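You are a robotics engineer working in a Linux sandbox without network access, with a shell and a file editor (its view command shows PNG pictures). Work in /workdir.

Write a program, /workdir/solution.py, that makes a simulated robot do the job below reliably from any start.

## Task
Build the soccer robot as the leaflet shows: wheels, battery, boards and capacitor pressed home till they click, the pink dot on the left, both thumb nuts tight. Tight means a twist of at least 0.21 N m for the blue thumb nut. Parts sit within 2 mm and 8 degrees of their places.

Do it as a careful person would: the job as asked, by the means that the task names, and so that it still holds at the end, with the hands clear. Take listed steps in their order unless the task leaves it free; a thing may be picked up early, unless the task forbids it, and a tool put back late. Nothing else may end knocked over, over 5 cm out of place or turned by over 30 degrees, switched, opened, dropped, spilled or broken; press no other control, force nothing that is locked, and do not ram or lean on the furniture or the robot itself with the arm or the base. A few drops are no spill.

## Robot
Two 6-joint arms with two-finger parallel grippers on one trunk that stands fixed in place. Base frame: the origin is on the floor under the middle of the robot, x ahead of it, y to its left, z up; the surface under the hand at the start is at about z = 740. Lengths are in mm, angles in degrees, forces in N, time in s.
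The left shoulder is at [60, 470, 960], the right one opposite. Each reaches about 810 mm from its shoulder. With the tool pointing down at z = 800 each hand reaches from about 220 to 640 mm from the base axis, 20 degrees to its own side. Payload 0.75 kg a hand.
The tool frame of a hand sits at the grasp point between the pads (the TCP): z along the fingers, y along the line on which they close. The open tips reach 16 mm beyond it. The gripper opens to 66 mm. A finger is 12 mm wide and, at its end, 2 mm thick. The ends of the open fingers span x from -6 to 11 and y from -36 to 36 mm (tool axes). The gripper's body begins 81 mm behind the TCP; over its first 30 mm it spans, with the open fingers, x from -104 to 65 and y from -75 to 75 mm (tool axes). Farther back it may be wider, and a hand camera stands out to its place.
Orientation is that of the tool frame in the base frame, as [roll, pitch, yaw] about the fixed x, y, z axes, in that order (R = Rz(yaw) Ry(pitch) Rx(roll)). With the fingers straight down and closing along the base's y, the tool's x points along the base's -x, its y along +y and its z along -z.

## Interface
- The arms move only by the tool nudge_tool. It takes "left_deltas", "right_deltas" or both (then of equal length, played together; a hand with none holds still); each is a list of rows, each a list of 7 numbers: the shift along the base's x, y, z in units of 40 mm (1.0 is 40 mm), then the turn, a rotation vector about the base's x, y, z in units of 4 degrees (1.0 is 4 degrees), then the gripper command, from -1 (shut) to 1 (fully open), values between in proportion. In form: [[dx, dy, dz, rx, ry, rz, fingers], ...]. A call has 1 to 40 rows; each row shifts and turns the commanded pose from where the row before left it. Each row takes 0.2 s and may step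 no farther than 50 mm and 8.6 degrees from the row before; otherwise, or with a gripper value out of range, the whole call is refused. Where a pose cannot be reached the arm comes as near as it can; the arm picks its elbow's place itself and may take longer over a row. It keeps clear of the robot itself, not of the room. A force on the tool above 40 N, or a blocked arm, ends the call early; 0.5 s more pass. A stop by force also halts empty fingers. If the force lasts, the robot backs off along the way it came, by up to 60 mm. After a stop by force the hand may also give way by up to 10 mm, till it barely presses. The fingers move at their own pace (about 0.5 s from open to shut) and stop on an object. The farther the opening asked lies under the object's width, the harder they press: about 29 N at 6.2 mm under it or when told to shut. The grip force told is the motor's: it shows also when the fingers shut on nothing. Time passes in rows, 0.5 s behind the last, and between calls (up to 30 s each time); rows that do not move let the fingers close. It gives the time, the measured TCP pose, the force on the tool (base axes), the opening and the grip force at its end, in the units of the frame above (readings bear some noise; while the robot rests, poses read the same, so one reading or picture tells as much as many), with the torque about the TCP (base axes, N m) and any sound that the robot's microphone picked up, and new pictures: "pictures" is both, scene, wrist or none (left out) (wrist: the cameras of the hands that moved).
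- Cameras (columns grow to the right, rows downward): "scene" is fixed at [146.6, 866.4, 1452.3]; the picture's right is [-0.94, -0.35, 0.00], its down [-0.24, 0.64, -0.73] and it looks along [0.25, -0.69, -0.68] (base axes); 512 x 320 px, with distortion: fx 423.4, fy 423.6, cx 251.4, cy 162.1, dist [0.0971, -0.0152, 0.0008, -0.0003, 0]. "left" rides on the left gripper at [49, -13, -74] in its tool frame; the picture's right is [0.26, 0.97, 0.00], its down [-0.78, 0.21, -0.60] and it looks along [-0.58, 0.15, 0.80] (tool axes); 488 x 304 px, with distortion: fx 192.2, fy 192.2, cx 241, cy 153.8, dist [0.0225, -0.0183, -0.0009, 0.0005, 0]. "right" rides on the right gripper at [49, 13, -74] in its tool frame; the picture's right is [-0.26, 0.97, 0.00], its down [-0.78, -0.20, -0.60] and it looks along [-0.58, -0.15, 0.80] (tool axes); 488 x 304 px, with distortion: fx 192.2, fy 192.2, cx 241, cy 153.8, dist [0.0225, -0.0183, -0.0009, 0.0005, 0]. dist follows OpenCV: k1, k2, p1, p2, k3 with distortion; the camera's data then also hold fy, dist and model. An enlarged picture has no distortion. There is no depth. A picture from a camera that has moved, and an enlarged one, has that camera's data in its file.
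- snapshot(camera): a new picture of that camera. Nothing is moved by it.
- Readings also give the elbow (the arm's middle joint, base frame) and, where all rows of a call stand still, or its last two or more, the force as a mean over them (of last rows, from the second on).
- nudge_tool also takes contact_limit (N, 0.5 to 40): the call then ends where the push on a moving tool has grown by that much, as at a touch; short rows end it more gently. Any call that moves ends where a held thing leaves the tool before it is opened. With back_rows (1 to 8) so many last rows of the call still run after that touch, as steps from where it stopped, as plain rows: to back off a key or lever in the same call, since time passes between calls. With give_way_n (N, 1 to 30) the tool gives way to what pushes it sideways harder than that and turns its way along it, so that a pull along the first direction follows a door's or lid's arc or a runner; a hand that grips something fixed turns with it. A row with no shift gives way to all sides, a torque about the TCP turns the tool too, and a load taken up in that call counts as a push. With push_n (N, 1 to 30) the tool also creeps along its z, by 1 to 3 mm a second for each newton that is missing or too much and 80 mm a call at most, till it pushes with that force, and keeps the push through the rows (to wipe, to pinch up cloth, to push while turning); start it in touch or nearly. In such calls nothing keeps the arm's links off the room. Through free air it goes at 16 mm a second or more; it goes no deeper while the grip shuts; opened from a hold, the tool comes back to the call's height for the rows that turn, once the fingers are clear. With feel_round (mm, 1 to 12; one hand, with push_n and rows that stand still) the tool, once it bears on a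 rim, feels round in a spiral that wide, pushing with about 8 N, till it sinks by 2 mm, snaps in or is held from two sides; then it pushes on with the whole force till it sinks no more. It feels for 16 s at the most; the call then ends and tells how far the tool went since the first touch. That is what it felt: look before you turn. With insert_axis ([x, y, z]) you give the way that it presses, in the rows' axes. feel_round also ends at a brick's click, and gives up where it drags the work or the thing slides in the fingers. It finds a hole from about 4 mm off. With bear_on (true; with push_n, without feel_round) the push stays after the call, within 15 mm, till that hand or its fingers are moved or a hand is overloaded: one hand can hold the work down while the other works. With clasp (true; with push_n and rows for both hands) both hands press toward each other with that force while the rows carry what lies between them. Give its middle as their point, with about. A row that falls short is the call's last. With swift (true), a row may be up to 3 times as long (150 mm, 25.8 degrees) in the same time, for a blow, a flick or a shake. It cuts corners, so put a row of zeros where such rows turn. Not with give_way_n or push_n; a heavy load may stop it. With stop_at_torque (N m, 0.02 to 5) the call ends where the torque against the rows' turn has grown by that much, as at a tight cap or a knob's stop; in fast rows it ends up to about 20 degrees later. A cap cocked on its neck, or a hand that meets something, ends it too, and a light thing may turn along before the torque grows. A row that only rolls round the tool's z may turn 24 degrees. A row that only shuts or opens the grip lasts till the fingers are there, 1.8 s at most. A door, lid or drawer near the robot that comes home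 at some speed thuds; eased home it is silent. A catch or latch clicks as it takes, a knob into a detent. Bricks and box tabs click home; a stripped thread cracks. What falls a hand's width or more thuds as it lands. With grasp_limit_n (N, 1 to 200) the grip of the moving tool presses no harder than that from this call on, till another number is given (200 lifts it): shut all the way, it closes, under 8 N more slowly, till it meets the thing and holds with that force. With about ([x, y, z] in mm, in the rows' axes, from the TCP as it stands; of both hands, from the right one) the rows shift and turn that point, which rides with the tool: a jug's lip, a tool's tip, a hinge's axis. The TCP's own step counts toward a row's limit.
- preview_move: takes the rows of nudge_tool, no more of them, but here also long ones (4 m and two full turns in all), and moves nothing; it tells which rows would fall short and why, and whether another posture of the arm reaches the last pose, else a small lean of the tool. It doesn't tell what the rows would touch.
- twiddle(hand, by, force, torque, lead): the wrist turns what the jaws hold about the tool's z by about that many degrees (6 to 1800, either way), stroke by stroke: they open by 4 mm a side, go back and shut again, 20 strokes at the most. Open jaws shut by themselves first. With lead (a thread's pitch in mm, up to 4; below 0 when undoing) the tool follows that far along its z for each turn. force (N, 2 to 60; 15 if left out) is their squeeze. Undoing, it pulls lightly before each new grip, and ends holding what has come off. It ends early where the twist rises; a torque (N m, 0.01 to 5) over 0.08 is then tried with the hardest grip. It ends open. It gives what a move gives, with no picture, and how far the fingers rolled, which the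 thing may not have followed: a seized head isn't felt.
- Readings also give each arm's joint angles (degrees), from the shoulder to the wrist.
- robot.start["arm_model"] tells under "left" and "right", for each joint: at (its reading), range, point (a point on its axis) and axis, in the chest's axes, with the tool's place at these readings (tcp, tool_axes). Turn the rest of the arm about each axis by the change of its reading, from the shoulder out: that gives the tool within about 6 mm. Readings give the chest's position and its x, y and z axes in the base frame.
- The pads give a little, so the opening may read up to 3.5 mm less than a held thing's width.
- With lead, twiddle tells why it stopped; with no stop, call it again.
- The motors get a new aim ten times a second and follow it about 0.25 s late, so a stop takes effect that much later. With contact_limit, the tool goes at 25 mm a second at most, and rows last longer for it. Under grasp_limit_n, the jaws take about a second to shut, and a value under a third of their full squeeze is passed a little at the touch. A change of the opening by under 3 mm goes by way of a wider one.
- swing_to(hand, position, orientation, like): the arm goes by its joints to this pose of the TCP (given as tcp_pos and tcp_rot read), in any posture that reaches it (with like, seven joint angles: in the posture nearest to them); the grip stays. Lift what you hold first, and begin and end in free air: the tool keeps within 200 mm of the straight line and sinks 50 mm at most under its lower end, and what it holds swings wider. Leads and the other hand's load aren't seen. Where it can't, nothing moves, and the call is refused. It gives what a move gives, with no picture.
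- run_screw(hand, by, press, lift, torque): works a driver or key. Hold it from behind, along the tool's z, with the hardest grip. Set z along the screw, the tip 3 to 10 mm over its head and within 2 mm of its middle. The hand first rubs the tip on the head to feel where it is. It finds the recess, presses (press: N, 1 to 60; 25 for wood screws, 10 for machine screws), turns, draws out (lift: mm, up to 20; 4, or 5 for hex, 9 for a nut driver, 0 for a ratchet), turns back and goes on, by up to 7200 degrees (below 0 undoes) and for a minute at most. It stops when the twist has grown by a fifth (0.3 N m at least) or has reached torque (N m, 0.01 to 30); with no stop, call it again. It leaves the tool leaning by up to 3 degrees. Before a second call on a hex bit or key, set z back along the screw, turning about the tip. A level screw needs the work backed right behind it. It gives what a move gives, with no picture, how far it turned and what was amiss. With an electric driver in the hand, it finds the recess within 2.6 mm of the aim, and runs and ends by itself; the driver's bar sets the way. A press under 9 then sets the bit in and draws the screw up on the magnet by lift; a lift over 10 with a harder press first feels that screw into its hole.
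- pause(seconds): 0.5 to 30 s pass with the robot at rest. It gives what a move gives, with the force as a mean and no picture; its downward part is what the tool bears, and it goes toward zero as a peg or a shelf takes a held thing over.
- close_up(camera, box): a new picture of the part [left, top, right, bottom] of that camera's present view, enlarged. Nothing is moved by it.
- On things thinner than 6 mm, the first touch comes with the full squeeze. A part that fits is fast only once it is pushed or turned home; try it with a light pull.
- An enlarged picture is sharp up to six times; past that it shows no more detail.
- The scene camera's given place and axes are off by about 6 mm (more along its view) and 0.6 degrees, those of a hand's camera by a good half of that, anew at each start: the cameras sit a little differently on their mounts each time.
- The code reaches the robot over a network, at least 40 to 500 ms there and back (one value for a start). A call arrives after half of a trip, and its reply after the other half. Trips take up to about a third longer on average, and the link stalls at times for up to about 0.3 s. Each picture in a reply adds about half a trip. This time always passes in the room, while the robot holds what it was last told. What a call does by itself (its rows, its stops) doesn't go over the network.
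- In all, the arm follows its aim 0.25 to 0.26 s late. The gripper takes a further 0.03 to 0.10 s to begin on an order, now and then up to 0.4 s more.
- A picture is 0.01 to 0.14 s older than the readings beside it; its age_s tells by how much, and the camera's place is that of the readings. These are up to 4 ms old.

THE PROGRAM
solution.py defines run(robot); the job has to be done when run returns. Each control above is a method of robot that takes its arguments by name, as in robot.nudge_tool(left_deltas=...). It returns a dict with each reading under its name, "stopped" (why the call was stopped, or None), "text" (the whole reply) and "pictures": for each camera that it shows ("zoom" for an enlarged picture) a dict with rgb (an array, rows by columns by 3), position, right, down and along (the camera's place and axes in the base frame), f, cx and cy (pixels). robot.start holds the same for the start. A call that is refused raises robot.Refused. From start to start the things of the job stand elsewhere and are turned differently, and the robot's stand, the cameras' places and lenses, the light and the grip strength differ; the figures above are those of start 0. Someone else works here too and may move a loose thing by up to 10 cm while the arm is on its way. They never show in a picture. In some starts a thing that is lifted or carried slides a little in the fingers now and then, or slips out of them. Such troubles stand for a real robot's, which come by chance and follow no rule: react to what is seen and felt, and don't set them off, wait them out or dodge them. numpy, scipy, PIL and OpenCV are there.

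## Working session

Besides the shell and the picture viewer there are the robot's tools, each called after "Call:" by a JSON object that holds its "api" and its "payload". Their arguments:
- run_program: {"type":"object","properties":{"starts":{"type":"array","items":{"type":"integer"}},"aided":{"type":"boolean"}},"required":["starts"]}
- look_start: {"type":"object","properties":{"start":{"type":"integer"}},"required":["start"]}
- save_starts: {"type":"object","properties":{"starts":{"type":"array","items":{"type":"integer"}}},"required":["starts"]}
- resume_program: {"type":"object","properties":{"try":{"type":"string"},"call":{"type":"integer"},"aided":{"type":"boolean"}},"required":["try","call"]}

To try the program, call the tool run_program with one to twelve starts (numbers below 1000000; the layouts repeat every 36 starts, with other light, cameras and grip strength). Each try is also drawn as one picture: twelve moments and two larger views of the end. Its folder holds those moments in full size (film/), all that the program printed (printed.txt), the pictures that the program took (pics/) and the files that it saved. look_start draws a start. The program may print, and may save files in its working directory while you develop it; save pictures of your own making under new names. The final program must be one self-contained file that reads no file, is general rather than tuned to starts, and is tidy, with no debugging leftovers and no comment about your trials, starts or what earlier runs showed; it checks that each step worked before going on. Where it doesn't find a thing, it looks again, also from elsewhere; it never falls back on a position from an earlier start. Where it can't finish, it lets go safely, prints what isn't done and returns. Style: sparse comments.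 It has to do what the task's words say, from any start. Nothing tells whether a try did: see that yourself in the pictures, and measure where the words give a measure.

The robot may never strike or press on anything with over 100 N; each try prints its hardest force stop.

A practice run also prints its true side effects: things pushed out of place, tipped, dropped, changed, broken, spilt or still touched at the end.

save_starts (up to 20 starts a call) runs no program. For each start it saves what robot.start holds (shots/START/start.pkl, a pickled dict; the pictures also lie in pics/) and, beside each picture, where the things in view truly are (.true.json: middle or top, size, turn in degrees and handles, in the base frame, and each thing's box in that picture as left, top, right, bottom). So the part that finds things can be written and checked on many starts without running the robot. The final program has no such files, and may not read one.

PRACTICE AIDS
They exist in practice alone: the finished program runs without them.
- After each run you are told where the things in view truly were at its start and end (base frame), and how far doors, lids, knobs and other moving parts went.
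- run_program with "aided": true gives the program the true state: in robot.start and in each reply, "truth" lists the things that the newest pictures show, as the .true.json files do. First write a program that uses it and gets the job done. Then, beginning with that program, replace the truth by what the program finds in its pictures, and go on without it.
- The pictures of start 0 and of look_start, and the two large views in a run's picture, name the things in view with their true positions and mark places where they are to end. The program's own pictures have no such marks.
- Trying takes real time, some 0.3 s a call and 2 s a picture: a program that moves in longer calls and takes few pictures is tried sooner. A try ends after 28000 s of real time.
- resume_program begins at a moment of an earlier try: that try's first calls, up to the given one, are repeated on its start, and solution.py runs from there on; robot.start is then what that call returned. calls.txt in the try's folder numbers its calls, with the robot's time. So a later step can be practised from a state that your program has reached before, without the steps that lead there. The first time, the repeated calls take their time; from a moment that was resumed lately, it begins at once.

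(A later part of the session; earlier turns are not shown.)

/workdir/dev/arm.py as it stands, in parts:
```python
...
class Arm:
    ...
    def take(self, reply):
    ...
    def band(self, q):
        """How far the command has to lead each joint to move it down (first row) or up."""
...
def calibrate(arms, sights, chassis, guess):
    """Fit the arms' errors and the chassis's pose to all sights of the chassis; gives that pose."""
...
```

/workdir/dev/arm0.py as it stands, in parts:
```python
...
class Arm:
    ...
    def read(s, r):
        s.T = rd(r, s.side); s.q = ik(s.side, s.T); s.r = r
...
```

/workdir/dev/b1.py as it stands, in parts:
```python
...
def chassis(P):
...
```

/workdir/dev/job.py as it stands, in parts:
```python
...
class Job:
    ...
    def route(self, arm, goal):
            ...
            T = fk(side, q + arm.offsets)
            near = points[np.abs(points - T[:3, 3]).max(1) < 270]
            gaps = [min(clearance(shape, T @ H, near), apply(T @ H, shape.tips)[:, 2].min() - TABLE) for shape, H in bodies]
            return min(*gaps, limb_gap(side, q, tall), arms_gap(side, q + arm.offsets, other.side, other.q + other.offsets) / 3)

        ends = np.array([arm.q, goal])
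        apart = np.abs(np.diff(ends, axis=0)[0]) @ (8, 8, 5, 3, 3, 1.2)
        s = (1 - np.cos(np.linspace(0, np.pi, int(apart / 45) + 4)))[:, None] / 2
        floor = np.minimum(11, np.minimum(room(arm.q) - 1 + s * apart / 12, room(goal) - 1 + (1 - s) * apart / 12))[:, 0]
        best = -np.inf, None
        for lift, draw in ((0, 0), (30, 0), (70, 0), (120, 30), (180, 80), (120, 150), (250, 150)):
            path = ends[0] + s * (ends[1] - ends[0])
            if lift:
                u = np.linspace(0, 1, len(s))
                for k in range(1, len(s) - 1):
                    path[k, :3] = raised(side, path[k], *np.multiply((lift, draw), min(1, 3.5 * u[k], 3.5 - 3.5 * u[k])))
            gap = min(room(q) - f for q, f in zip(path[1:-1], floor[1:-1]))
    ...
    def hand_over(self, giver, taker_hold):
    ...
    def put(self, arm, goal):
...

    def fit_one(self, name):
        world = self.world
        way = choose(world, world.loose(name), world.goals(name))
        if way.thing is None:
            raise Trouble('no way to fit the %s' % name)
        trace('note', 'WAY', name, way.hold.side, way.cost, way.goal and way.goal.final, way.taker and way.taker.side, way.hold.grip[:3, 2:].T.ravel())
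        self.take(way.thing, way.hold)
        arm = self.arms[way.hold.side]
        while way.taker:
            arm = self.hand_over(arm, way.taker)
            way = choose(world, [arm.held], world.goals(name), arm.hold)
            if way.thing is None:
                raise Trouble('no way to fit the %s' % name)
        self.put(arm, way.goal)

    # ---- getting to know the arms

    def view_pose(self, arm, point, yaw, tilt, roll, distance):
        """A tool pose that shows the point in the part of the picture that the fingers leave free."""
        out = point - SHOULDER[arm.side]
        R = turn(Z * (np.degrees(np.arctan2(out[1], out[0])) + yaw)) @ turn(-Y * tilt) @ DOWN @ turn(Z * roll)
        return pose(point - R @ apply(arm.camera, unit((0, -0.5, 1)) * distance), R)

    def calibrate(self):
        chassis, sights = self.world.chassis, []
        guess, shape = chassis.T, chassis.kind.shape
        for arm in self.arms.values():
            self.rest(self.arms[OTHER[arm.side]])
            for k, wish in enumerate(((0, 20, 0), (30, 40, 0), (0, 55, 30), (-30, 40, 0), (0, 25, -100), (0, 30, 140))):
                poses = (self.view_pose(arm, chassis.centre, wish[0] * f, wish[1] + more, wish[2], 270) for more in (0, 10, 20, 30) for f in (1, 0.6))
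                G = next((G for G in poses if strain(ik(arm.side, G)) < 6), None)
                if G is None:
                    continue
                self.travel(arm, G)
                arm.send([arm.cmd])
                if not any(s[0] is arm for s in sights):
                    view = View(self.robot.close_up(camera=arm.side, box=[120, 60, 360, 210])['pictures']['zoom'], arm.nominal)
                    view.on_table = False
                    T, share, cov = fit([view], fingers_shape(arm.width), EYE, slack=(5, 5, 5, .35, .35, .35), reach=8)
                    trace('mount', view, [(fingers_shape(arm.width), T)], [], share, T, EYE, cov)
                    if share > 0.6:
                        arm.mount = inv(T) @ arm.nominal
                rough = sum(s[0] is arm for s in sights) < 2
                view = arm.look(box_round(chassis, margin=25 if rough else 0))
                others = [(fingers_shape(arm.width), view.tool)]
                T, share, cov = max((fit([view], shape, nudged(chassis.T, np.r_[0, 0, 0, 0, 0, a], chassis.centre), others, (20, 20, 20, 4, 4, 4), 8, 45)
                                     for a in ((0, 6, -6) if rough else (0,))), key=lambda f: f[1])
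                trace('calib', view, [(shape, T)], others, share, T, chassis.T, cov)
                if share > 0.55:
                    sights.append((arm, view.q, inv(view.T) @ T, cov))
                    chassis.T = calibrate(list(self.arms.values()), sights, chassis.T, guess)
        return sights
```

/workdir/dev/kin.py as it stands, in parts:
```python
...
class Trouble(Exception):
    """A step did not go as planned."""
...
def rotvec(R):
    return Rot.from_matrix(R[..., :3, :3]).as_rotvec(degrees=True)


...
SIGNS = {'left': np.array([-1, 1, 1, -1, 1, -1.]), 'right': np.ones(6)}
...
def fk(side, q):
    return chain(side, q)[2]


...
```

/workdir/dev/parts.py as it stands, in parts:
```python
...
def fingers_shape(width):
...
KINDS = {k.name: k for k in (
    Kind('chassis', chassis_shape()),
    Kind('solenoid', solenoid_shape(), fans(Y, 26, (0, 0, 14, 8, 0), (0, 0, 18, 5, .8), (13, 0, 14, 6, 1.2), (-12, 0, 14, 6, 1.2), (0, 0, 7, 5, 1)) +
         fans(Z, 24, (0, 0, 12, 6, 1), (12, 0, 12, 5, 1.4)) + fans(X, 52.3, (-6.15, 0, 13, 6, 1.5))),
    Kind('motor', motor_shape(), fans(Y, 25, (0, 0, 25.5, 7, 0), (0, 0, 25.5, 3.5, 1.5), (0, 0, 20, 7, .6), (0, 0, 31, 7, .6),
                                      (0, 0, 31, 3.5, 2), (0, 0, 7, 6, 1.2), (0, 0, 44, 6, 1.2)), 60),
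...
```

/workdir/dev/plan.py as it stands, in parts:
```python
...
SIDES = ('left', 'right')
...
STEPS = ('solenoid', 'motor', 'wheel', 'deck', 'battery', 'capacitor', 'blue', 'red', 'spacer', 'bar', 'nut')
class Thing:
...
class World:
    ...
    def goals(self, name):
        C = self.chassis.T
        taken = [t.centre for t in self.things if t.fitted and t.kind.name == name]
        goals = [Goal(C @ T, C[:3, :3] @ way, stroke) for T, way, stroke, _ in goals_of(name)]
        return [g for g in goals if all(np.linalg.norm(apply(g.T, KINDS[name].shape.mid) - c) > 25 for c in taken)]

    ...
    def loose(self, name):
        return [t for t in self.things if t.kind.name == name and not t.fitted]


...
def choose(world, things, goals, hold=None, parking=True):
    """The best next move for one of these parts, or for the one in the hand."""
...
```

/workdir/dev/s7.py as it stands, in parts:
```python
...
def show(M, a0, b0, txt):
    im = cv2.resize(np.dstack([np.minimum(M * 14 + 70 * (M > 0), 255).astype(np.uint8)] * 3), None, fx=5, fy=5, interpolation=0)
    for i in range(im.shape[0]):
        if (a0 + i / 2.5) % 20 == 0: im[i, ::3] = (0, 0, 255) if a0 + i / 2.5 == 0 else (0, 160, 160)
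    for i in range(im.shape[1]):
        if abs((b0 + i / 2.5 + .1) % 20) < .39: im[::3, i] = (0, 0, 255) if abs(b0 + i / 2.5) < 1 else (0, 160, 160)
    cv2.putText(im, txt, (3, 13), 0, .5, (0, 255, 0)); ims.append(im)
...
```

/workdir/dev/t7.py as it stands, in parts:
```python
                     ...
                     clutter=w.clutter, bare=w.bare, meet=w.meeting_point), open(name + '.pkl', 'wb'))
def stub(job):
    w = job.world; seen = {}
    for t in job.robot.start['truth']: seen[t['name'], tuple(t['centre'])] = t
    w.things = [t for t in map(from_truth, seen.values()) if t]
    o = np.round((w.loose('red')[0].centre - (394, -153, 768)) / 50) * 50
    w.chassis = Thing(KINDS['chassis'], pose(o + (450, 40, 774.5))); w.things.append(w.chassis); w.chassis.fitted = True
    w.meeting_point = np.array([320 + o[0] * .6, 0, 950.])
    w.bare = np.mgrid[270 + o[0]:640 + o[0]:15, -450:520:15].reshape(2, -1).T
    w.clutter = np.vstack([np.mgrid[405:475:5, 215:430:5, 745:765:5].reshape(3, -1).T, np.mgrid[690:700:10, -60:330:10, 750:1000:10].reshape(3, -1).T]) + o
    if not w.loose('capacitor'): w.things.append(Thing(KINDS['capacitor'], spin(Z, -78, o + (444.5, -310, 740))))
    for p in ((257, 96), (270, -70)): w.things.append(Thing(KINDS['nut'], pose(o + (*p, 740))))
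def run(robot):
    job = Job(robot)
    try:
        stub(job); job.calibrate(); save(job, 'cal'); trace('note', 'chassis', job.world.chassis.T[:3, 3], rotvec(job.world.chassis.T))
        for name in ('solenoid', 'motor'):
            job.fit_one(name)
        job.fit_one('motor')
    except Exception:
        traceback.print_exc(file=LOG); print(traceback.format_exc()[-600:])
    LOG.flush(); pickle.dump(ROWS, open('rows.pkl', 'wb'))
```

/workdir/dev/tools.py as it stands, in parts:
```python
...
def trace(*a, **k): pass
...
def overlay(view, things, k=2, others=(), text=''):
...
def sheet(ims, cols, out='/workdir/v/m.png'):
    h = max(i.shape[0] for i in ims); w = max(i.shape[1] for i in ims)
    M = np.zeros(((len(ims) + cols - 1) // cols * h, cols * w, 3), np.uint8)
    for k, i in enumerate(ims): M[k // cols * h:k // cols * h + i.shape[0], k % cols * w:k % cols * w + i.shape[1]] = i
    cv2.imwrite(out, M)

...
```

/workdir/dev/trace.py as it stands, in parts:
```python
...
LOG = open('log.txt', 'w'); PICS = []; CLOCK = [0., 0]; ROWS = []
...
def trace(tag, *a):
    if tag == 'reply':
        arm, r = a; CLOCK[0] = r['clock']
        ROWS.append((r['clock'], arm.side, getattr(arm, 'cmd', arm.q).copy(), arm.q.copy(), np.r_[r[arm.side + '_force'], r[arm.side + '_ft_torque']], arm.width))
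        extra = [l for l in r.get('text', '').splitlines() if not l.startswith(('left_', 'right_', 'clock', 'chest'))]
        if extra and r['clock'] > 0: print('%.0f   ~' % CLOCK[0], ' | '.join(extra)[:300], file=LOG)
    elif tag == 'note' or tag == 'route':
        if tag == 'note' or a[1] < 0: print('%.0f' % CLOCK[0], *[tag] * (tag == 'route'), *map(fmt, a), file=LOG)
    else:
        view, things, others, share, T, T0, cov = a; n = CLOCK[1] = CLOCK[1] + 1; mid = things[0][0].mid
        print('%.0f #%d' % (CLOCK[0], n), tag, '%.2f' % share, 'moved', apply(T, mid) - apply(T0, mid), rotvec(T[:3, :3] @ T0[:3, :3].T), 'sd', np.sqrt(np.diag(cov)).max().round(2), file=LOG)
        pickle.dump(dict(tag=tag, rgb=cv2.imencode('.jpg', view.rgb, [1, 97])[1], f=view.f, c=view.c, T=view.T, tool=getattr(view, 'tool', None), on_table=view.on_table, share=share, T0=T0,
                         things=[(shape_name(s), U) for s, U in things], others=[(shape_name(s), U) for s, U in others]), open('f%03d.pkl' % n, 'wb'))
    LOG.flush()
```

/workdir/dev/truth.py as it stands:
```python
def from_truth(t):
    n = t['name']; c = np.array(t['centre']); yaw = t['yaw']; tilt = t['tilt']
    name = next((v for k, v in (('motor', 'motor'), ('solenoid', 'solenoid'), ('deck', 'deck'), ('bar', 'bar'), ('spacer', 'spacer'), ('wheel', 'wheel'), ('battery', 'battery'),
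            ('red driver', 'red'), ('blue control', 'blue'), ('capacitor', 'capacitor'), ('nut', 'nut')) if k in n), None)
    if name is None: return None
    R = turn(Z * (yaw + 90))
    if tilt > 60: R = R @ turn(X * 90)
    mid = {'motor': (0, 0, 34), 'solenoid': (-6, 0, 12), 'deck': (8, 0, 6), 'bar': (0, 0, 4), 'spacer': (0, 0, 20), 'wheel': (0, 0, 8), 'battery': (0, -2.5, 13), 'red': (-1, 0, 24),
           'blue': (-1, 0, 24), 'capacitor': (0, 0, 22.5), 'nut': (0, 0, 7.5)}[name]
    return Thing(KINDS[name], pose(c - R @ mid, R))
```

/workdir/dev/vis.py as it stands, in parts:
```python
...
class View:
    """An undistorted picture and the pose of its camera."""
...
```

```bash
cd /workdir && cat > dev/x.py <<'E'
exec(open('/workdir/dev/tools.py').read())
R=pickle.load(open(sys.argv[1]+'/rows.pkl','rb'))
for side in SIDES:
  S=[r for r in R if r[1]==side]
  for (t,s,_,q,f,w),n in zip(S,S[1:]):
    c=n[2]
    if float(sys.argv[2])<=t<=float(sys.argv[3]):
        A,B=fk(s,c),fk(s,q)
        print('%.0f'%t,s[0],'q',q.round(1),'cmd-q',(c-q).round(2), 'cart',(A-B)[:3,3].round(1), f[:3].round(0))
E
./py dev/x.py runs/016_start0 0 134; ./py dev/x.py runs/016_start0 157 200
```

```text
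0 l q [-31.3   4.4  88.1   0.2  88.  -31.3] cmd-q [0. 0. 0. 0. 0. 0.] cart [0. 0. 0.] [ 0. -1. -0.]
10 l q [-46.7  18.9  76.8  -0.9  63.6   1.2] cmd-q [-0.39  0.31 -0.46  0.7  -0.35 -0.71] cart [ 1.1 -3.2  0.6] [-7.  8. -3.]
11 l q [-46.7  18.9  76.8  -0.9  63.5   1.2] cmd-q [-0.38  0.32 -0.46  0.69 -0.26 -0.7 ] cart [ 1.  -2.9  0.4] [-7.  7. -2.]
18 l q [-65.8  10.8 103.1  44.7  43.1 -72.2] cmd-q [-0.19 -1.38 -0.04  0.09  0.01 -0.3 ] cart [-1.3 -0.6 12. ] [  5. -10.   0.]
19 l q [-65.8  10.7 103.2  44.7  43.  -72.2] cmd-q [-0.2  -1.32 -0.12  0.1   0.09 -0.38] cart [-1.1 -0.7 12. ] [ 4. -9. -1.]
25 l q [-29.4  11.9 101.2 -41.1  45.7  76. ] cmd-q [-0.45  0.09 -0.05  0.62 -1.55 -0.52] cart [ 3.2 -2.  -0.2] [-9.  4. -0.]
26 l q [-29.4  11.9 101.1 -41.   45.7  76. ] cmd-q [-0.46  0.05  0.05  0.59 -1.6  -0.48] cart [ 2.9 -1.9 -0.4] [-8.  4. -1.]
34 l q [-47.2  12.8  90.4   2.5  50.4 -97.5] cmd-q [ 0.26  0.31 -0.6  -1.28 -0.15  1.03] cart [ 1.3 -3.1  1.4] [-4.  6. -1.]
35 l q [-47.2  12.8  90.4   2.5  50.4 -97.5] cmd-q [ 0.27  0.27 -0.53 -1.28 -0.19  1.04] cart [ 1.2 -2.9  1.3] [-4.  5. -1.]
44 l q [-49.    8.8  98.6   2.5  42.7 140.9] cmd-q [-0.13 -2.22  1.66  0.25 -2.82 -0.  ] cart [-0.9 -0.4 12.9] [ 7. -8.  0.]
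45 l q [-49.1   8.8  98.7   2.5  42.7 140.9] cmd-q [-0.12 -2.18  1.62  0.24 -2.83  0.02] cart [-0.7 -0.5 12.8] [ 6. -7.  0.]
54 l q [  0.5  -6.  111.4   0.8  72.5   3.3] cmd-q [-0.43 -0.78  0.35  0.9  -0.2  -1.14] cart [-1.3  0.6  2.7] [ 8.  0. -1.]
113 l q [-31.   51.2  55.1   1.1  71.4  10. ] cmd-q [-0.34  0.87 -1.77  0.9   0.72 -0.39] cart [ 3.3 -2.4  0.5] [-1.  1.  1.]
116 l q [-30.9  52.6  57.3   1.   67.9   9.3] cmd-q [-0.3   1.02 -1.43  1.02  0.78 -0.62] cart [ 1.7 -0.6 -2.9] [ 2. -1.  3.]
119 l q [-30.8  55.   57.6   1.   65.    9.3] cmd-q [-0.38  0.79 -1.71  0.98  0.55 -0.78] cart [ 3.8 -3.1  0.7] [-8.  5.  2.]
120 l q [-30.9  55.   57.7   1.1  64.7   9.3] cmd-q [-0.35  0.78 -1.73  0.92  1.05 -0.71] cart [ 2.5 -2.1  0.8] [ 0. -0.  3.]
122 l q [-30.9  55.1  57.7   1.1  64.7   9.2] cmd-q [-0.34  0.77 -1.78  0.92  1.1  -0.71] cart [ 2.6 -2.1  1.1] [ 1. -0.  2.]
123 l q [-30.9  55.1  57.6   1.   65.    9.3] cmd-q [-0.33  0.69 -1.63  0.98  0.73 -0.73] cart [ 3.4 -2.3  1.3] [-8.  6.  2.]
125 l q [-30.7  50.6  57.2   0.2  69.6   9.7] cmd-q [-0.16 -2.15 -1.53  0.86  0.62 -0.67] cart [ 9.5 -4.2 29.3] [-0. -1. -7.]
130 l q [-52.2  46.2  60.5   2.8  70.1 -50.5] cmd-q [-0.02  0.68 -1.   -0.38  0.95  0.06] cart [-1.  -1.  -1.6] [ 1. -1.  1.]
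132 l q [-52.3  47.1  61.4   2.9  68.2 -50.5] cmd-q [ 0.06  0.93 -1.69 -0.53  0.92  0.51] cart [ 1.1 -3.2 -0.6] [-1.  3.  2.]
0 r q [53.4 24.1 71.5  0.  85.  53.3] cmd-q [0. 0. 0. 0. 0. 0.] cart [0. 0. 0.] [-1. -1.  0.]
6 r q [ -0.6  -6.1 110.6   0.9  74.8  -0.8] cmd-q [ 0.59 -0.76  0.97 -1.08 -1.32  0.87] cart [-0.4 -0.3 -0.6] [9. 1. 2.]
61 r q [51.6 31.1 56.8  1.1 71.4 -0.4] cmd-q [ 0.6   0.03  0.33 -1.19 -0.97  0.64] cart [-0.4  3.  -1.2] [ -8. -10.  -4.]
62 r q [51.6 31.1 56.9  1.1 71.3 -0.4] cmd-q [ 0.6   0.05  0.3  -1.19 -0.86  0.64] cart [-0.5  2.8 -1.4] [-6. -9. -3.]
69 r q [ 34.7  21.9  85.7  38.7  51.5 -69.6] cmd-q [ 0.5  -2.54  1.69 -0.62 -2.9   0.2 ] cart [ 0.2 -0.7 14.3] [11.  7. -0.]
70 r q [ 34.7  21.8  85.8  38.8  51.4 -69.6] cmd-q [ 0.51 -2.46  1.54 -0.75 -2.75  0.24] cart [ 0.3 -0.6 14.2] [10.  7.  0.]
77 r q [ 68.2  19.3  89.7 -39.7  47.   65.1] cmd-q [ 0.36 -1.36 -0.2  -0.37  0.61  0.9 ] cart [-1.8 -0.  14. ] [ 4.  9. -1.]
78 r q [ 68.2  19.3  89.7 -39.7  47.   65.1] cmd-q [ 0.34 -1.35 -0.2  -0.38  0.59  0.9 ] cart [-1.7 -0.  13.9] [ 3.  7. -1.]
86 r q [  52.3   27.7   63.7   -0.5   65.3 -101.9] cmd-q [-0.05 -1.17  2.78 -0.24 -3.76 -0.09] cart [ 1.9  0.6 -1.5] [ -9. -10.  -3.]
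87 r q [  52.3   27.7   63.7   -0.5   65.4 -101.9] cmd-q [-0.05 -1.2   2.86 -0.24 -3.8  -0.09] cart [ 1.8  0.5 -1.6] [ -9. -10.  -4.]
97 r q [ 53.6  19.6  81.1  -3.5  50.2 141. ] cmd-q [-0.51 -2.22  1.32  2.   -1.85 -1.73] cart [-1.2 -0.7 15.1] [ 6.  8. -1.]
98 r q [ 53.7  19.6  81.1  -3.6  50.2 141.1] cmd-q [-0.54 -2.19  1.3   2.08 -1.86 -1.89] cart [-1.1 -0.6 15. ] [ 6.  8. -1.]
157 l q [-52.4  47.7  61.3   3.2  68.1 -50.5] cmd-q [ 0.14  0.67 -1.72 -0.3   0.9   0.46] cart [ 2.8 -2.9  2.1] [-3.  4.  0.]
158 l q [-52.5  47.7  61.3   3.3  68.5 -50.5] cmd-q [ 0.08  0.44 -1.87 -0.43  0.99  0.5 ] cart [ 2.6 -4.3  5.1] [-8. 10. -1.]
160 l q [-52.4  49.1  62.3   3.4  66.4 -50.5] cmd-q [ 0.12  1.11 -1.25 -0.47  1.23  0.25] cart [-0.6  0.4 -4.6] [ 4. -4.  3.]
162 l q [-52.3  49.3  62.5   3.3  65.9 -50.3] cmd-q [ 0.05  1.68 -1.15 -0.33  1.68  0.04] cart [ -3.1   3.3 -10.7] [ 4. -6.  7.]
163 l q [-52.4  49.2  62.6   3.4  65.8 -50.4] cmd-q [ 0.06  2.5  -0.92 -0.43  1.82  0.1 ] cart [ -5.8   6.5 -19.6] [ 11. -13.  14.]
165 l q [-52.4  49.2  62.8   3.4  65.5 -50.4] cmd-q [ 0.06  3.37 -0.78 -0.46  2.07  0.1 ] cart [ -8.6  10.  -28.4] [ 11. -12.  21.]
166 l q [-52.3  49.   63.    3.3  65.3 -50.3] cmd-q [ 0.03  4.26 -0.65 -0.4   2.24  0.05] cart [-11.4  13.4 -37.3] [ 7. -7. 24.]
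168 l q [-52.4  48.6  63.9   3.4  64.4 -50.4] cmd-q [ 0.13 -1.07 -1.24 -0.15  0.96  0.08] cart [ 4.4 -4.3 16.5] [ 5. -8. -3.]
169 l q [-52.4  48.6  64.3   3.5  64.1 -50.4] cmd-q [ 0.14 -1.08 -1.61 -0.29  1.19  0.08] cart [ 4.9 -5.5 18.4] [ 4. -5. -4.]
172 l q [-52.5  45.   64.5   3.8  66.7 -50.5] cmd-q [ 0.03 -1.71 -1.71 -0.42  1.04  0.46] cart [ 4.4 -7.3 25.2] [ 1.  0. -4.]
173 l q [-52.6  41.1  63.9   3.9  70.  -50.4] cmd-q [ 0.03 -1.37 -2.17 -0.27  1.34  0.36] cart [ 4.  -6.2 24.5] [ 0.  0. -4.]
184 l q [ -7.8  52.3  78.  -76.2  55.1 122.9] cmd-q [-0.13 -0.02 -0.27 -0.52 -1.48  0.64] cart [5.8 0.5 0.6] [-8.  1.  3.]
187 l q [ -9.9  55.4  74.3 -77.1  54.1 121.8] cmd-q [-0.47 -0.21  0.04 -0.84 -2.05  0.54] cart [ 5.3 -2.   0.8] [-10.   2.   4.]
190 l q [-12.1  58.5  70.9 -78.5  52.6 121.1] cmd-q [-0.46 -0.16 -0.29 -0.34 -1.87  0.09] cart [ 5.5 -2.2  1.3] [-11.   3.   4.]
191 l q [-12.3  58.6  70.9 -78.5  52.1 121. ] cmd-q [-0.34 -0.17  0.17 -0.16 -1.45  0.52] cart [ 2.4 -1.1 -0.8] [-5.  0.  4.]
192 l q [-12.3  58.7  70.8 -78.5  52.2 121.1] cmd-q [-0.34 -0.24  0.23 -0.   -1.5   0.38] cart [ 2.2 -0.8 -0.8] [ 2. -1.  2.]
194 l q [-12.4  58.7  70.9 -78.6  52.1 121.1] cmd-q [-0.32 -0.21  0.12  0.1  -1.41  0.36] cart [ 2.3 -0.8 -0.6] [ 2. -0.  4.]
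```

```bash
cd /workdir && grep -n -A14 "def swing" runs/015_start0/solution.py; grep -n -B2 -A12 "swing_to" runs/014_start0/solution.py | head -40; cat runs/016_start0/printed.txt | head -20; ./py -c "
import pickle
s=pickle.load(open('shots/0/start.pkl','rb')); print(s.keys()); print(s['text'][:1500])"
```

```text
573:    def swing(self, q):
574-        T = fk(self.side, q)
575-        self.take(self.robot.swing_to(hand=self.side, position=T[:3, 3].tolist(),
576-                                      orientation=Rot.from_matrix(T[:3, :3]).as_euler('xyz', degrees=True).tolist(),
577-                                      like=np.insert(q * SIGNS[self.side], 2, 0).tolist()))
578-        self.cmd = q if not self.reply['stopped'] else self.q
579-        return self.reply
580-
581-    def send(self, commands, **options):
582-        """Run rows through these joint commands."""
583-        rows, last = [], fk(self.side, self.cmd)
584-        for c in commands:
585-            T = fk(self.side, c)
586-            step = np.r_[(T[:3, 3] - last[:3, 3]) / 40, rotvec(T[:3, :3] @ last[:3, :3].T) / 4]
587-            n = max(1, int(np.ceil(max(np.linalg.norm(step[:3]) / 1.2, np.linalg.norm(step[3:]) / 2.1))))
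404-        s.T = rd(r, s.side); s.q = ik(s.side, s.T); s.r = r
405-    def swing(s, T):
406:        r = s.robot.swing_to(hand=s.side, position=T[:3, 3].tolist(), orientation=Rot.from_matrix(T[:3, :3]).as_euler('xyz', degrees=True).tolist())
407-        s.cmd = T; s.read(r)
408-    def send(s, poses, **kw):
409-        rows = []
410-        for T in poses:
411-            rows.append([*map(float, np.r_[(T[:3, 3] - s.cmd[:3, 3]) / 40, rotvec(T[:3, :3] @ s.cmd[:3, :3].T) / 4]), s.grip]); s.cmd = T
412-        r = s.robot.nudge_tool(**{s.side + '_deltas': rows}, **kw); s.read(r); return r
413-    def lead(s, q):
414-        pts, ax, T = chain(s.side, q)
415-        out = lambda p: np.hypot(*(p - SHOULDER[s.side])[:2])
416-        load = (0.3 * out(pts[2]) + 0.4 * out(pts[3]) + 0.3 * out(T[:3, 3])) / 400
417-        bias = np.array([0, -1.35 * load, -0.38, 0, 0, 0]); band = np.array([.12, .5 + .45 * load, .3, .12, .22, .15])
418-        return np.array([bias - band, bias + band])
Traceback (most recent call last):
  File "solution.py", line 1657, in run
    job.fit_one(name)
    ~~~~~~~~~~~^^^^^^
  File "solution.py", line 1553, in fit_one
    self.put(arm, way.goal)
    ~~~~~~~~^^^^^^^^^^^^^^^
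  File "solution.py", line 1500, in put
    raise Trouble('the %s cannot be put on its place with this grip' % name)
<run_path>.Trouble: the motor cannot be put on its place with this grip

dict_keys(['stopped', 'text', 'clock', 'left_tcp_pos', 'left_tcp_rot', 'left_force', 'left_ft_torque', 'left_grip_width', 'left_grip_force', 'left_joint angles', 'left_elbow', 'right_tcp_pos', 'right_tcp_rot', 'right_force', 'right_ft_torque', 'right_grip_width', 'right_grip_force', 'right_joint angles', 'right_elbow', 'chest position', 'chest axes', 'pictures', 'arm_model'])
clock: 0.0
left_tcp_pos: [385.7, 272.5, 1041.7]
left_tcp_rot: [179.6, -0.3, 180.0]
left_force: [0.1, -0.9, -0.2]
left_ft_torque: [0.0, -0.02, 0.0]
left_grip_width: 65.9
left_grip_force: 0.0
left_joint angles: [31.3, 4.4, 0.0, 88.1, -0.1, 88.0, 31.2]
left_elbow: [131.1, 427.1, 1253.9]
right_tcp_pos: [342.0, -89.7, 980.4]
right_tcp_rot: [-179.5, -0.4, -179.9]
right_force: [-1.0, -1.0, 0.1]
right_ft_torque: [-0.05, 0.02, 0.02]
right_grip_width: 65.9
right_grip_force: 0.1
right_joint angles: [53.4, 24.2, 0.0, 71.4, 0.1, 85.1, 53.2]
right_elbow: [165.8, -327.9, 1209.0]
chest position: [0.1, -0.0, 960.0]
chest axes: [[1.0, 0.0, 0.0], [0.0, 1.0, 0.0], [0.0, 0.0, 1.0]]
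```

```bash
cd /workdir && ./py - <<'E'
import re
p='dev/arm.py'; s=open(p).read()
s=s.replace('''    def send(self, commands, **options):''','''    def anchor(self):
        """Make the commanded pose known: rows only ever shift it."""
        q = self.q + self.band(self.q).mean(0)
        T = fk(self.side, q)
        self.take(self.robot.swing_to(hand=self.side, position=T[:3, 3].tolist(), like=np.insert(q * SIGNS[self.side], 2, 0).tolist(),
                                      orientation=Rot.from_matrix(T[:3, :3]).as_euler('xyz', degrees=True).tolist()))
        self.cmd = q

    def send(self, commands, **options):''')
open(p,'w').write(s)
p='dev/job.py'; s=open(p).read()
s=s.replace("floor = np.minimum(11,","floor = np.minimum(10,")
s=s.replace('''        guess, shape = chassis.T, chassis.kind.shape
''','''        guess, shape = chassis.T, chassis.kind.shape
        for arm in self.arms.values():
            arm.anchor()
''')
a=s.index("    def fit_one"); b=s.index("    # ---- getting to know")
s=s[:a]+'''    def fit_one(self, name):
        world = self.world
        for _ in range(12):
            arm = next((a for a in self.arms.values() if a.held), None)
            way = choose(world, [arm.held], world.goals(name), arm.hold) if arm else choose(world, world.loose(name), world.goals(name))
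            if way.thing is None:
                raise Trouble('no way to fit the %s' % name)
            trace('note', 'WAY', name, way.hold.side, way.cost, way.goal and way.goal.final, way.taker and way.taker.side, way.hold.grip[:3, 2:].T.ravel())
            if not arm:
                self.take(way.thing, way.hold)
            elif way.taker:
                self.hand_over(arm, way.taker)
            else:
                self.put(arm, way.goal)
                if way.goal.final:
                    return

'''+s[b:]
open(p,'w').write(s)
p='dev/trace.py'; s=open(p).read()
s=s.replace("('left_', 'right_', 'clock', 'chest'))]","('left_', 'right_', 'clock', 'chest')) and 'joints allow' not in l]")
s+='''class Counting:
    def __init__(s, robot, n=0): s.robot, s.n = robot, n
    def __getattr__(s, name):
        f = getattr(s.robot, name)
        if name in ('start', 'Refused'): return f
        def call(**k):
            s.n += 1; return f(**k)
        return call
def save(job, name):
    w = job.world; ix = lambda t: t and w.things.index(t)
    trace('note', 'SAVED', name, 'call', job.robot.n)
    pickle.dump(dict(n=job.robot.n, arms={s: {k: v for k, v in vars(a).items() if k not in ('robot', 'reply', 'held', 'hold')} for s, a in job.arms.items()},
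                     things=[(t.kind.name, {k: v for k, v in vars(t).items() if k != 'kind'}) for t in w.things],
                     world={k: v for k, v in vars(w).items() if k not in ('things', 'chassis', 'carried')}), open('s%04d.pkl' % job.robot.n, 'wb'))
def restore(job, path):
    d = pickle.load(open(path, 'rb')); w = job.world; job.robot.n = d['n']
    for s, a in job.arms.items(): vars(a).update(d['arms'][s])
    for name, v in d['things']:
        t = Thing(KINDS[name], None); vars(t).update(v); w.things.append(t)
        if name == 'chassis': w.chassis = t
    vars(w).update(d['world'])
'''
open(p,'w').write(s)
p='dev/t7.py'; s=open(p).read()
a=s.index("def stub"); b=s.index("def run")
s='\n'+s[a:b]+'''def run(robot):
    job = Job(Counting(robot))
    try:
        stub(job); job.calibrate(); save(job, 'cal'); trace('note', 'chassis', job.world.chassis.T[:3, 3], rotvec(job.world.chassis.T))
        for name in STEPS[:-1]:
            while job.world.goals(name):
                job.fit_one(name); save(job, name)
    except Exception:
        traceback.print_exc(file=LOG); print(traceback.format_exc()[-300:])
    LOG.flush(); pickle.dump(ROWS, open('rows.pkl', 'wb'))
'''
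open(p,'w').write(s)
E
cat > dev/show.py <<'E'
# show.py RUN n n n ... : overlays of fit records -> v/m.png
exec(open('/workdir/dev/tools.py').read())
def shp(n): return KINDS[n].shape if isinstance(n, str) else fingers_shape(round(n[1], 1))
def rec(run, n):
    d = pickle.load(open(glob.glob(f'/workdir/runs/{run}*/f{int(n):03d}.pkl')[0], 'rb'))
    v = View(dict(rgb=cv2.imdecode(d['rgb'], 1), f=d['f'], cx=d['c'][0], cy=d['c'][1], right=X, down=Y, along=Z, position=0 * X), d['T'])
    v.tool, v.on_table = d['tool'], d['on_table']
    return v, [(shp(n), T) for n, T in d['things']], [(shp(n), T) for n, T in d['others']], d
if __name__ == '__main__':
    ims = []; k = 1; raw = False
    for n in sys.argv[2:]:
        if n == 'x2': k = 2; continue
        if n == 'raw': raw = not raw; continue
        v, things, others, d = rec(sys.argv[1], n)
        ims.append(overlay(v, [] if raw else things, k, others, '#%s %s %.2f' % (n, d['tag'], d['share'])))
    sheet(ims, min(len(ims), 3 if k == 1 else 2))
E
./mk truth.py t7.py
```

```text
(no output)
```

Call:
{"api": "run_program", "payload": {"starts": [0], "aided": true}}

```text
start 0: the program ran to its end; ended at 697 s after 324 calls; force stops 1, the hardest at 40 N; side effects: none; picture: runs/017_start0/film.png
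truly, at the start (base frame, mm): gear motor middle [363.0, 320.0, 774.0], turned -22.0 degrees; gear motor middle [266.0, 408.0, 774.0], turned 68.0 degrees; gear motor middle [402.0, 493.0, 774.0], turned 175.0 degrees; gear motor middle [614.0, 193.0, 774.0], turned 171.0 degrees; kicker solenoid middle [538.0, 191.0, 752.0], turned -128.0 degrees; green circuit deck middle [533.0, -185.0, 766.0], turned -90.0 degrees; black marker bar middle [312.0, -214.0, 756.0], turned -91.0 degrees; white spacer middle [324.0, 0.0, 760.0], turned 126.0 degrees; white spacer middle [312.0, -97.0, 760.0], turned -149.0 degrees; yellow robot wheel middle [316.0, 101.0, 748.0], turned 0.0 degrees; yellow robot wheel middle [303.0, 208.0, 748.0], turned -36.0 degrees; yellow robot wheel middle [334.0, 429.0, 748.0], turned -77.0 degrees; yellow robot wheel middle [602.0, 338.0, 748.0], turned 90.0 degrees; orange battery middle [592.0, -374.0, 753.0], turned -86.0 degrees; red driver board middle [394.0, -153.0, 768.0], turned -90.0 degrees; blue control board middle [394.0, -229.0, 768.0], turned -90.0 degrees
truly, at the end (base frame, mm): gear motor middle [397.0, 2.0, 787.0], turned -40.0 degrees; gear motor middle [473.0, 1.0, 805.0], turned -136.0 degrees; gear motor middle [411.0, 106.0, 789.0], turned 116.0 degrees; gear motor middle [490.0, 88.0, 803.0], turned -62.0 degrees; kicker solenoid middle [388.0, 56.0, 783.0], turned -98.0 degrees; green circuit deck middle [533.0, -185.0, 766.0], turned -90.0 degrees; black marker bar middle [312.0, -214.0, 756.0], turned -91.0 degrees; white spacer middle [324.0, 0.0, 760.0], turned 126.0 degrees; white spacer middle [312.0, -97.0, 760.0], turned -149.0 degrees; yellow robot wheel middle [316.0, 101.0, 748.0], turned 0.0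 degrees; yellow robot wheel middle [303.0, 208.0, 748.0], turned -36.0 degrees; yellow robot wheel middle [334.0, 429.0, 748.0], turned -77.0 degrees; yellow robot wheel middle [602.0, 338.0, 748.0], turned 90.0 degrees; orange battery middle [592.0, -374.0, 753.0], turned -86.0 degrees; red driver board middle [394.0, -153.0, 768.0], turned -90.0 degrees; blue control board middle [394.0, -229.0, 768.0], turned -90.0 degrees
e(job, name)
    ~~~~~~~~~~~^^^^^^
  File "solution.py", line 1557, in fit_one
    self.take(way.thing, way.hold)
    ~~~~~~~~~^^^^^^^^^^^^^^^^^^^^^
  File "solution.py", line 1426, in take
    raise Trouble('the %s is not where it was' % kind.name)
<run_path>.Trouble: the wheel is not where it was
```

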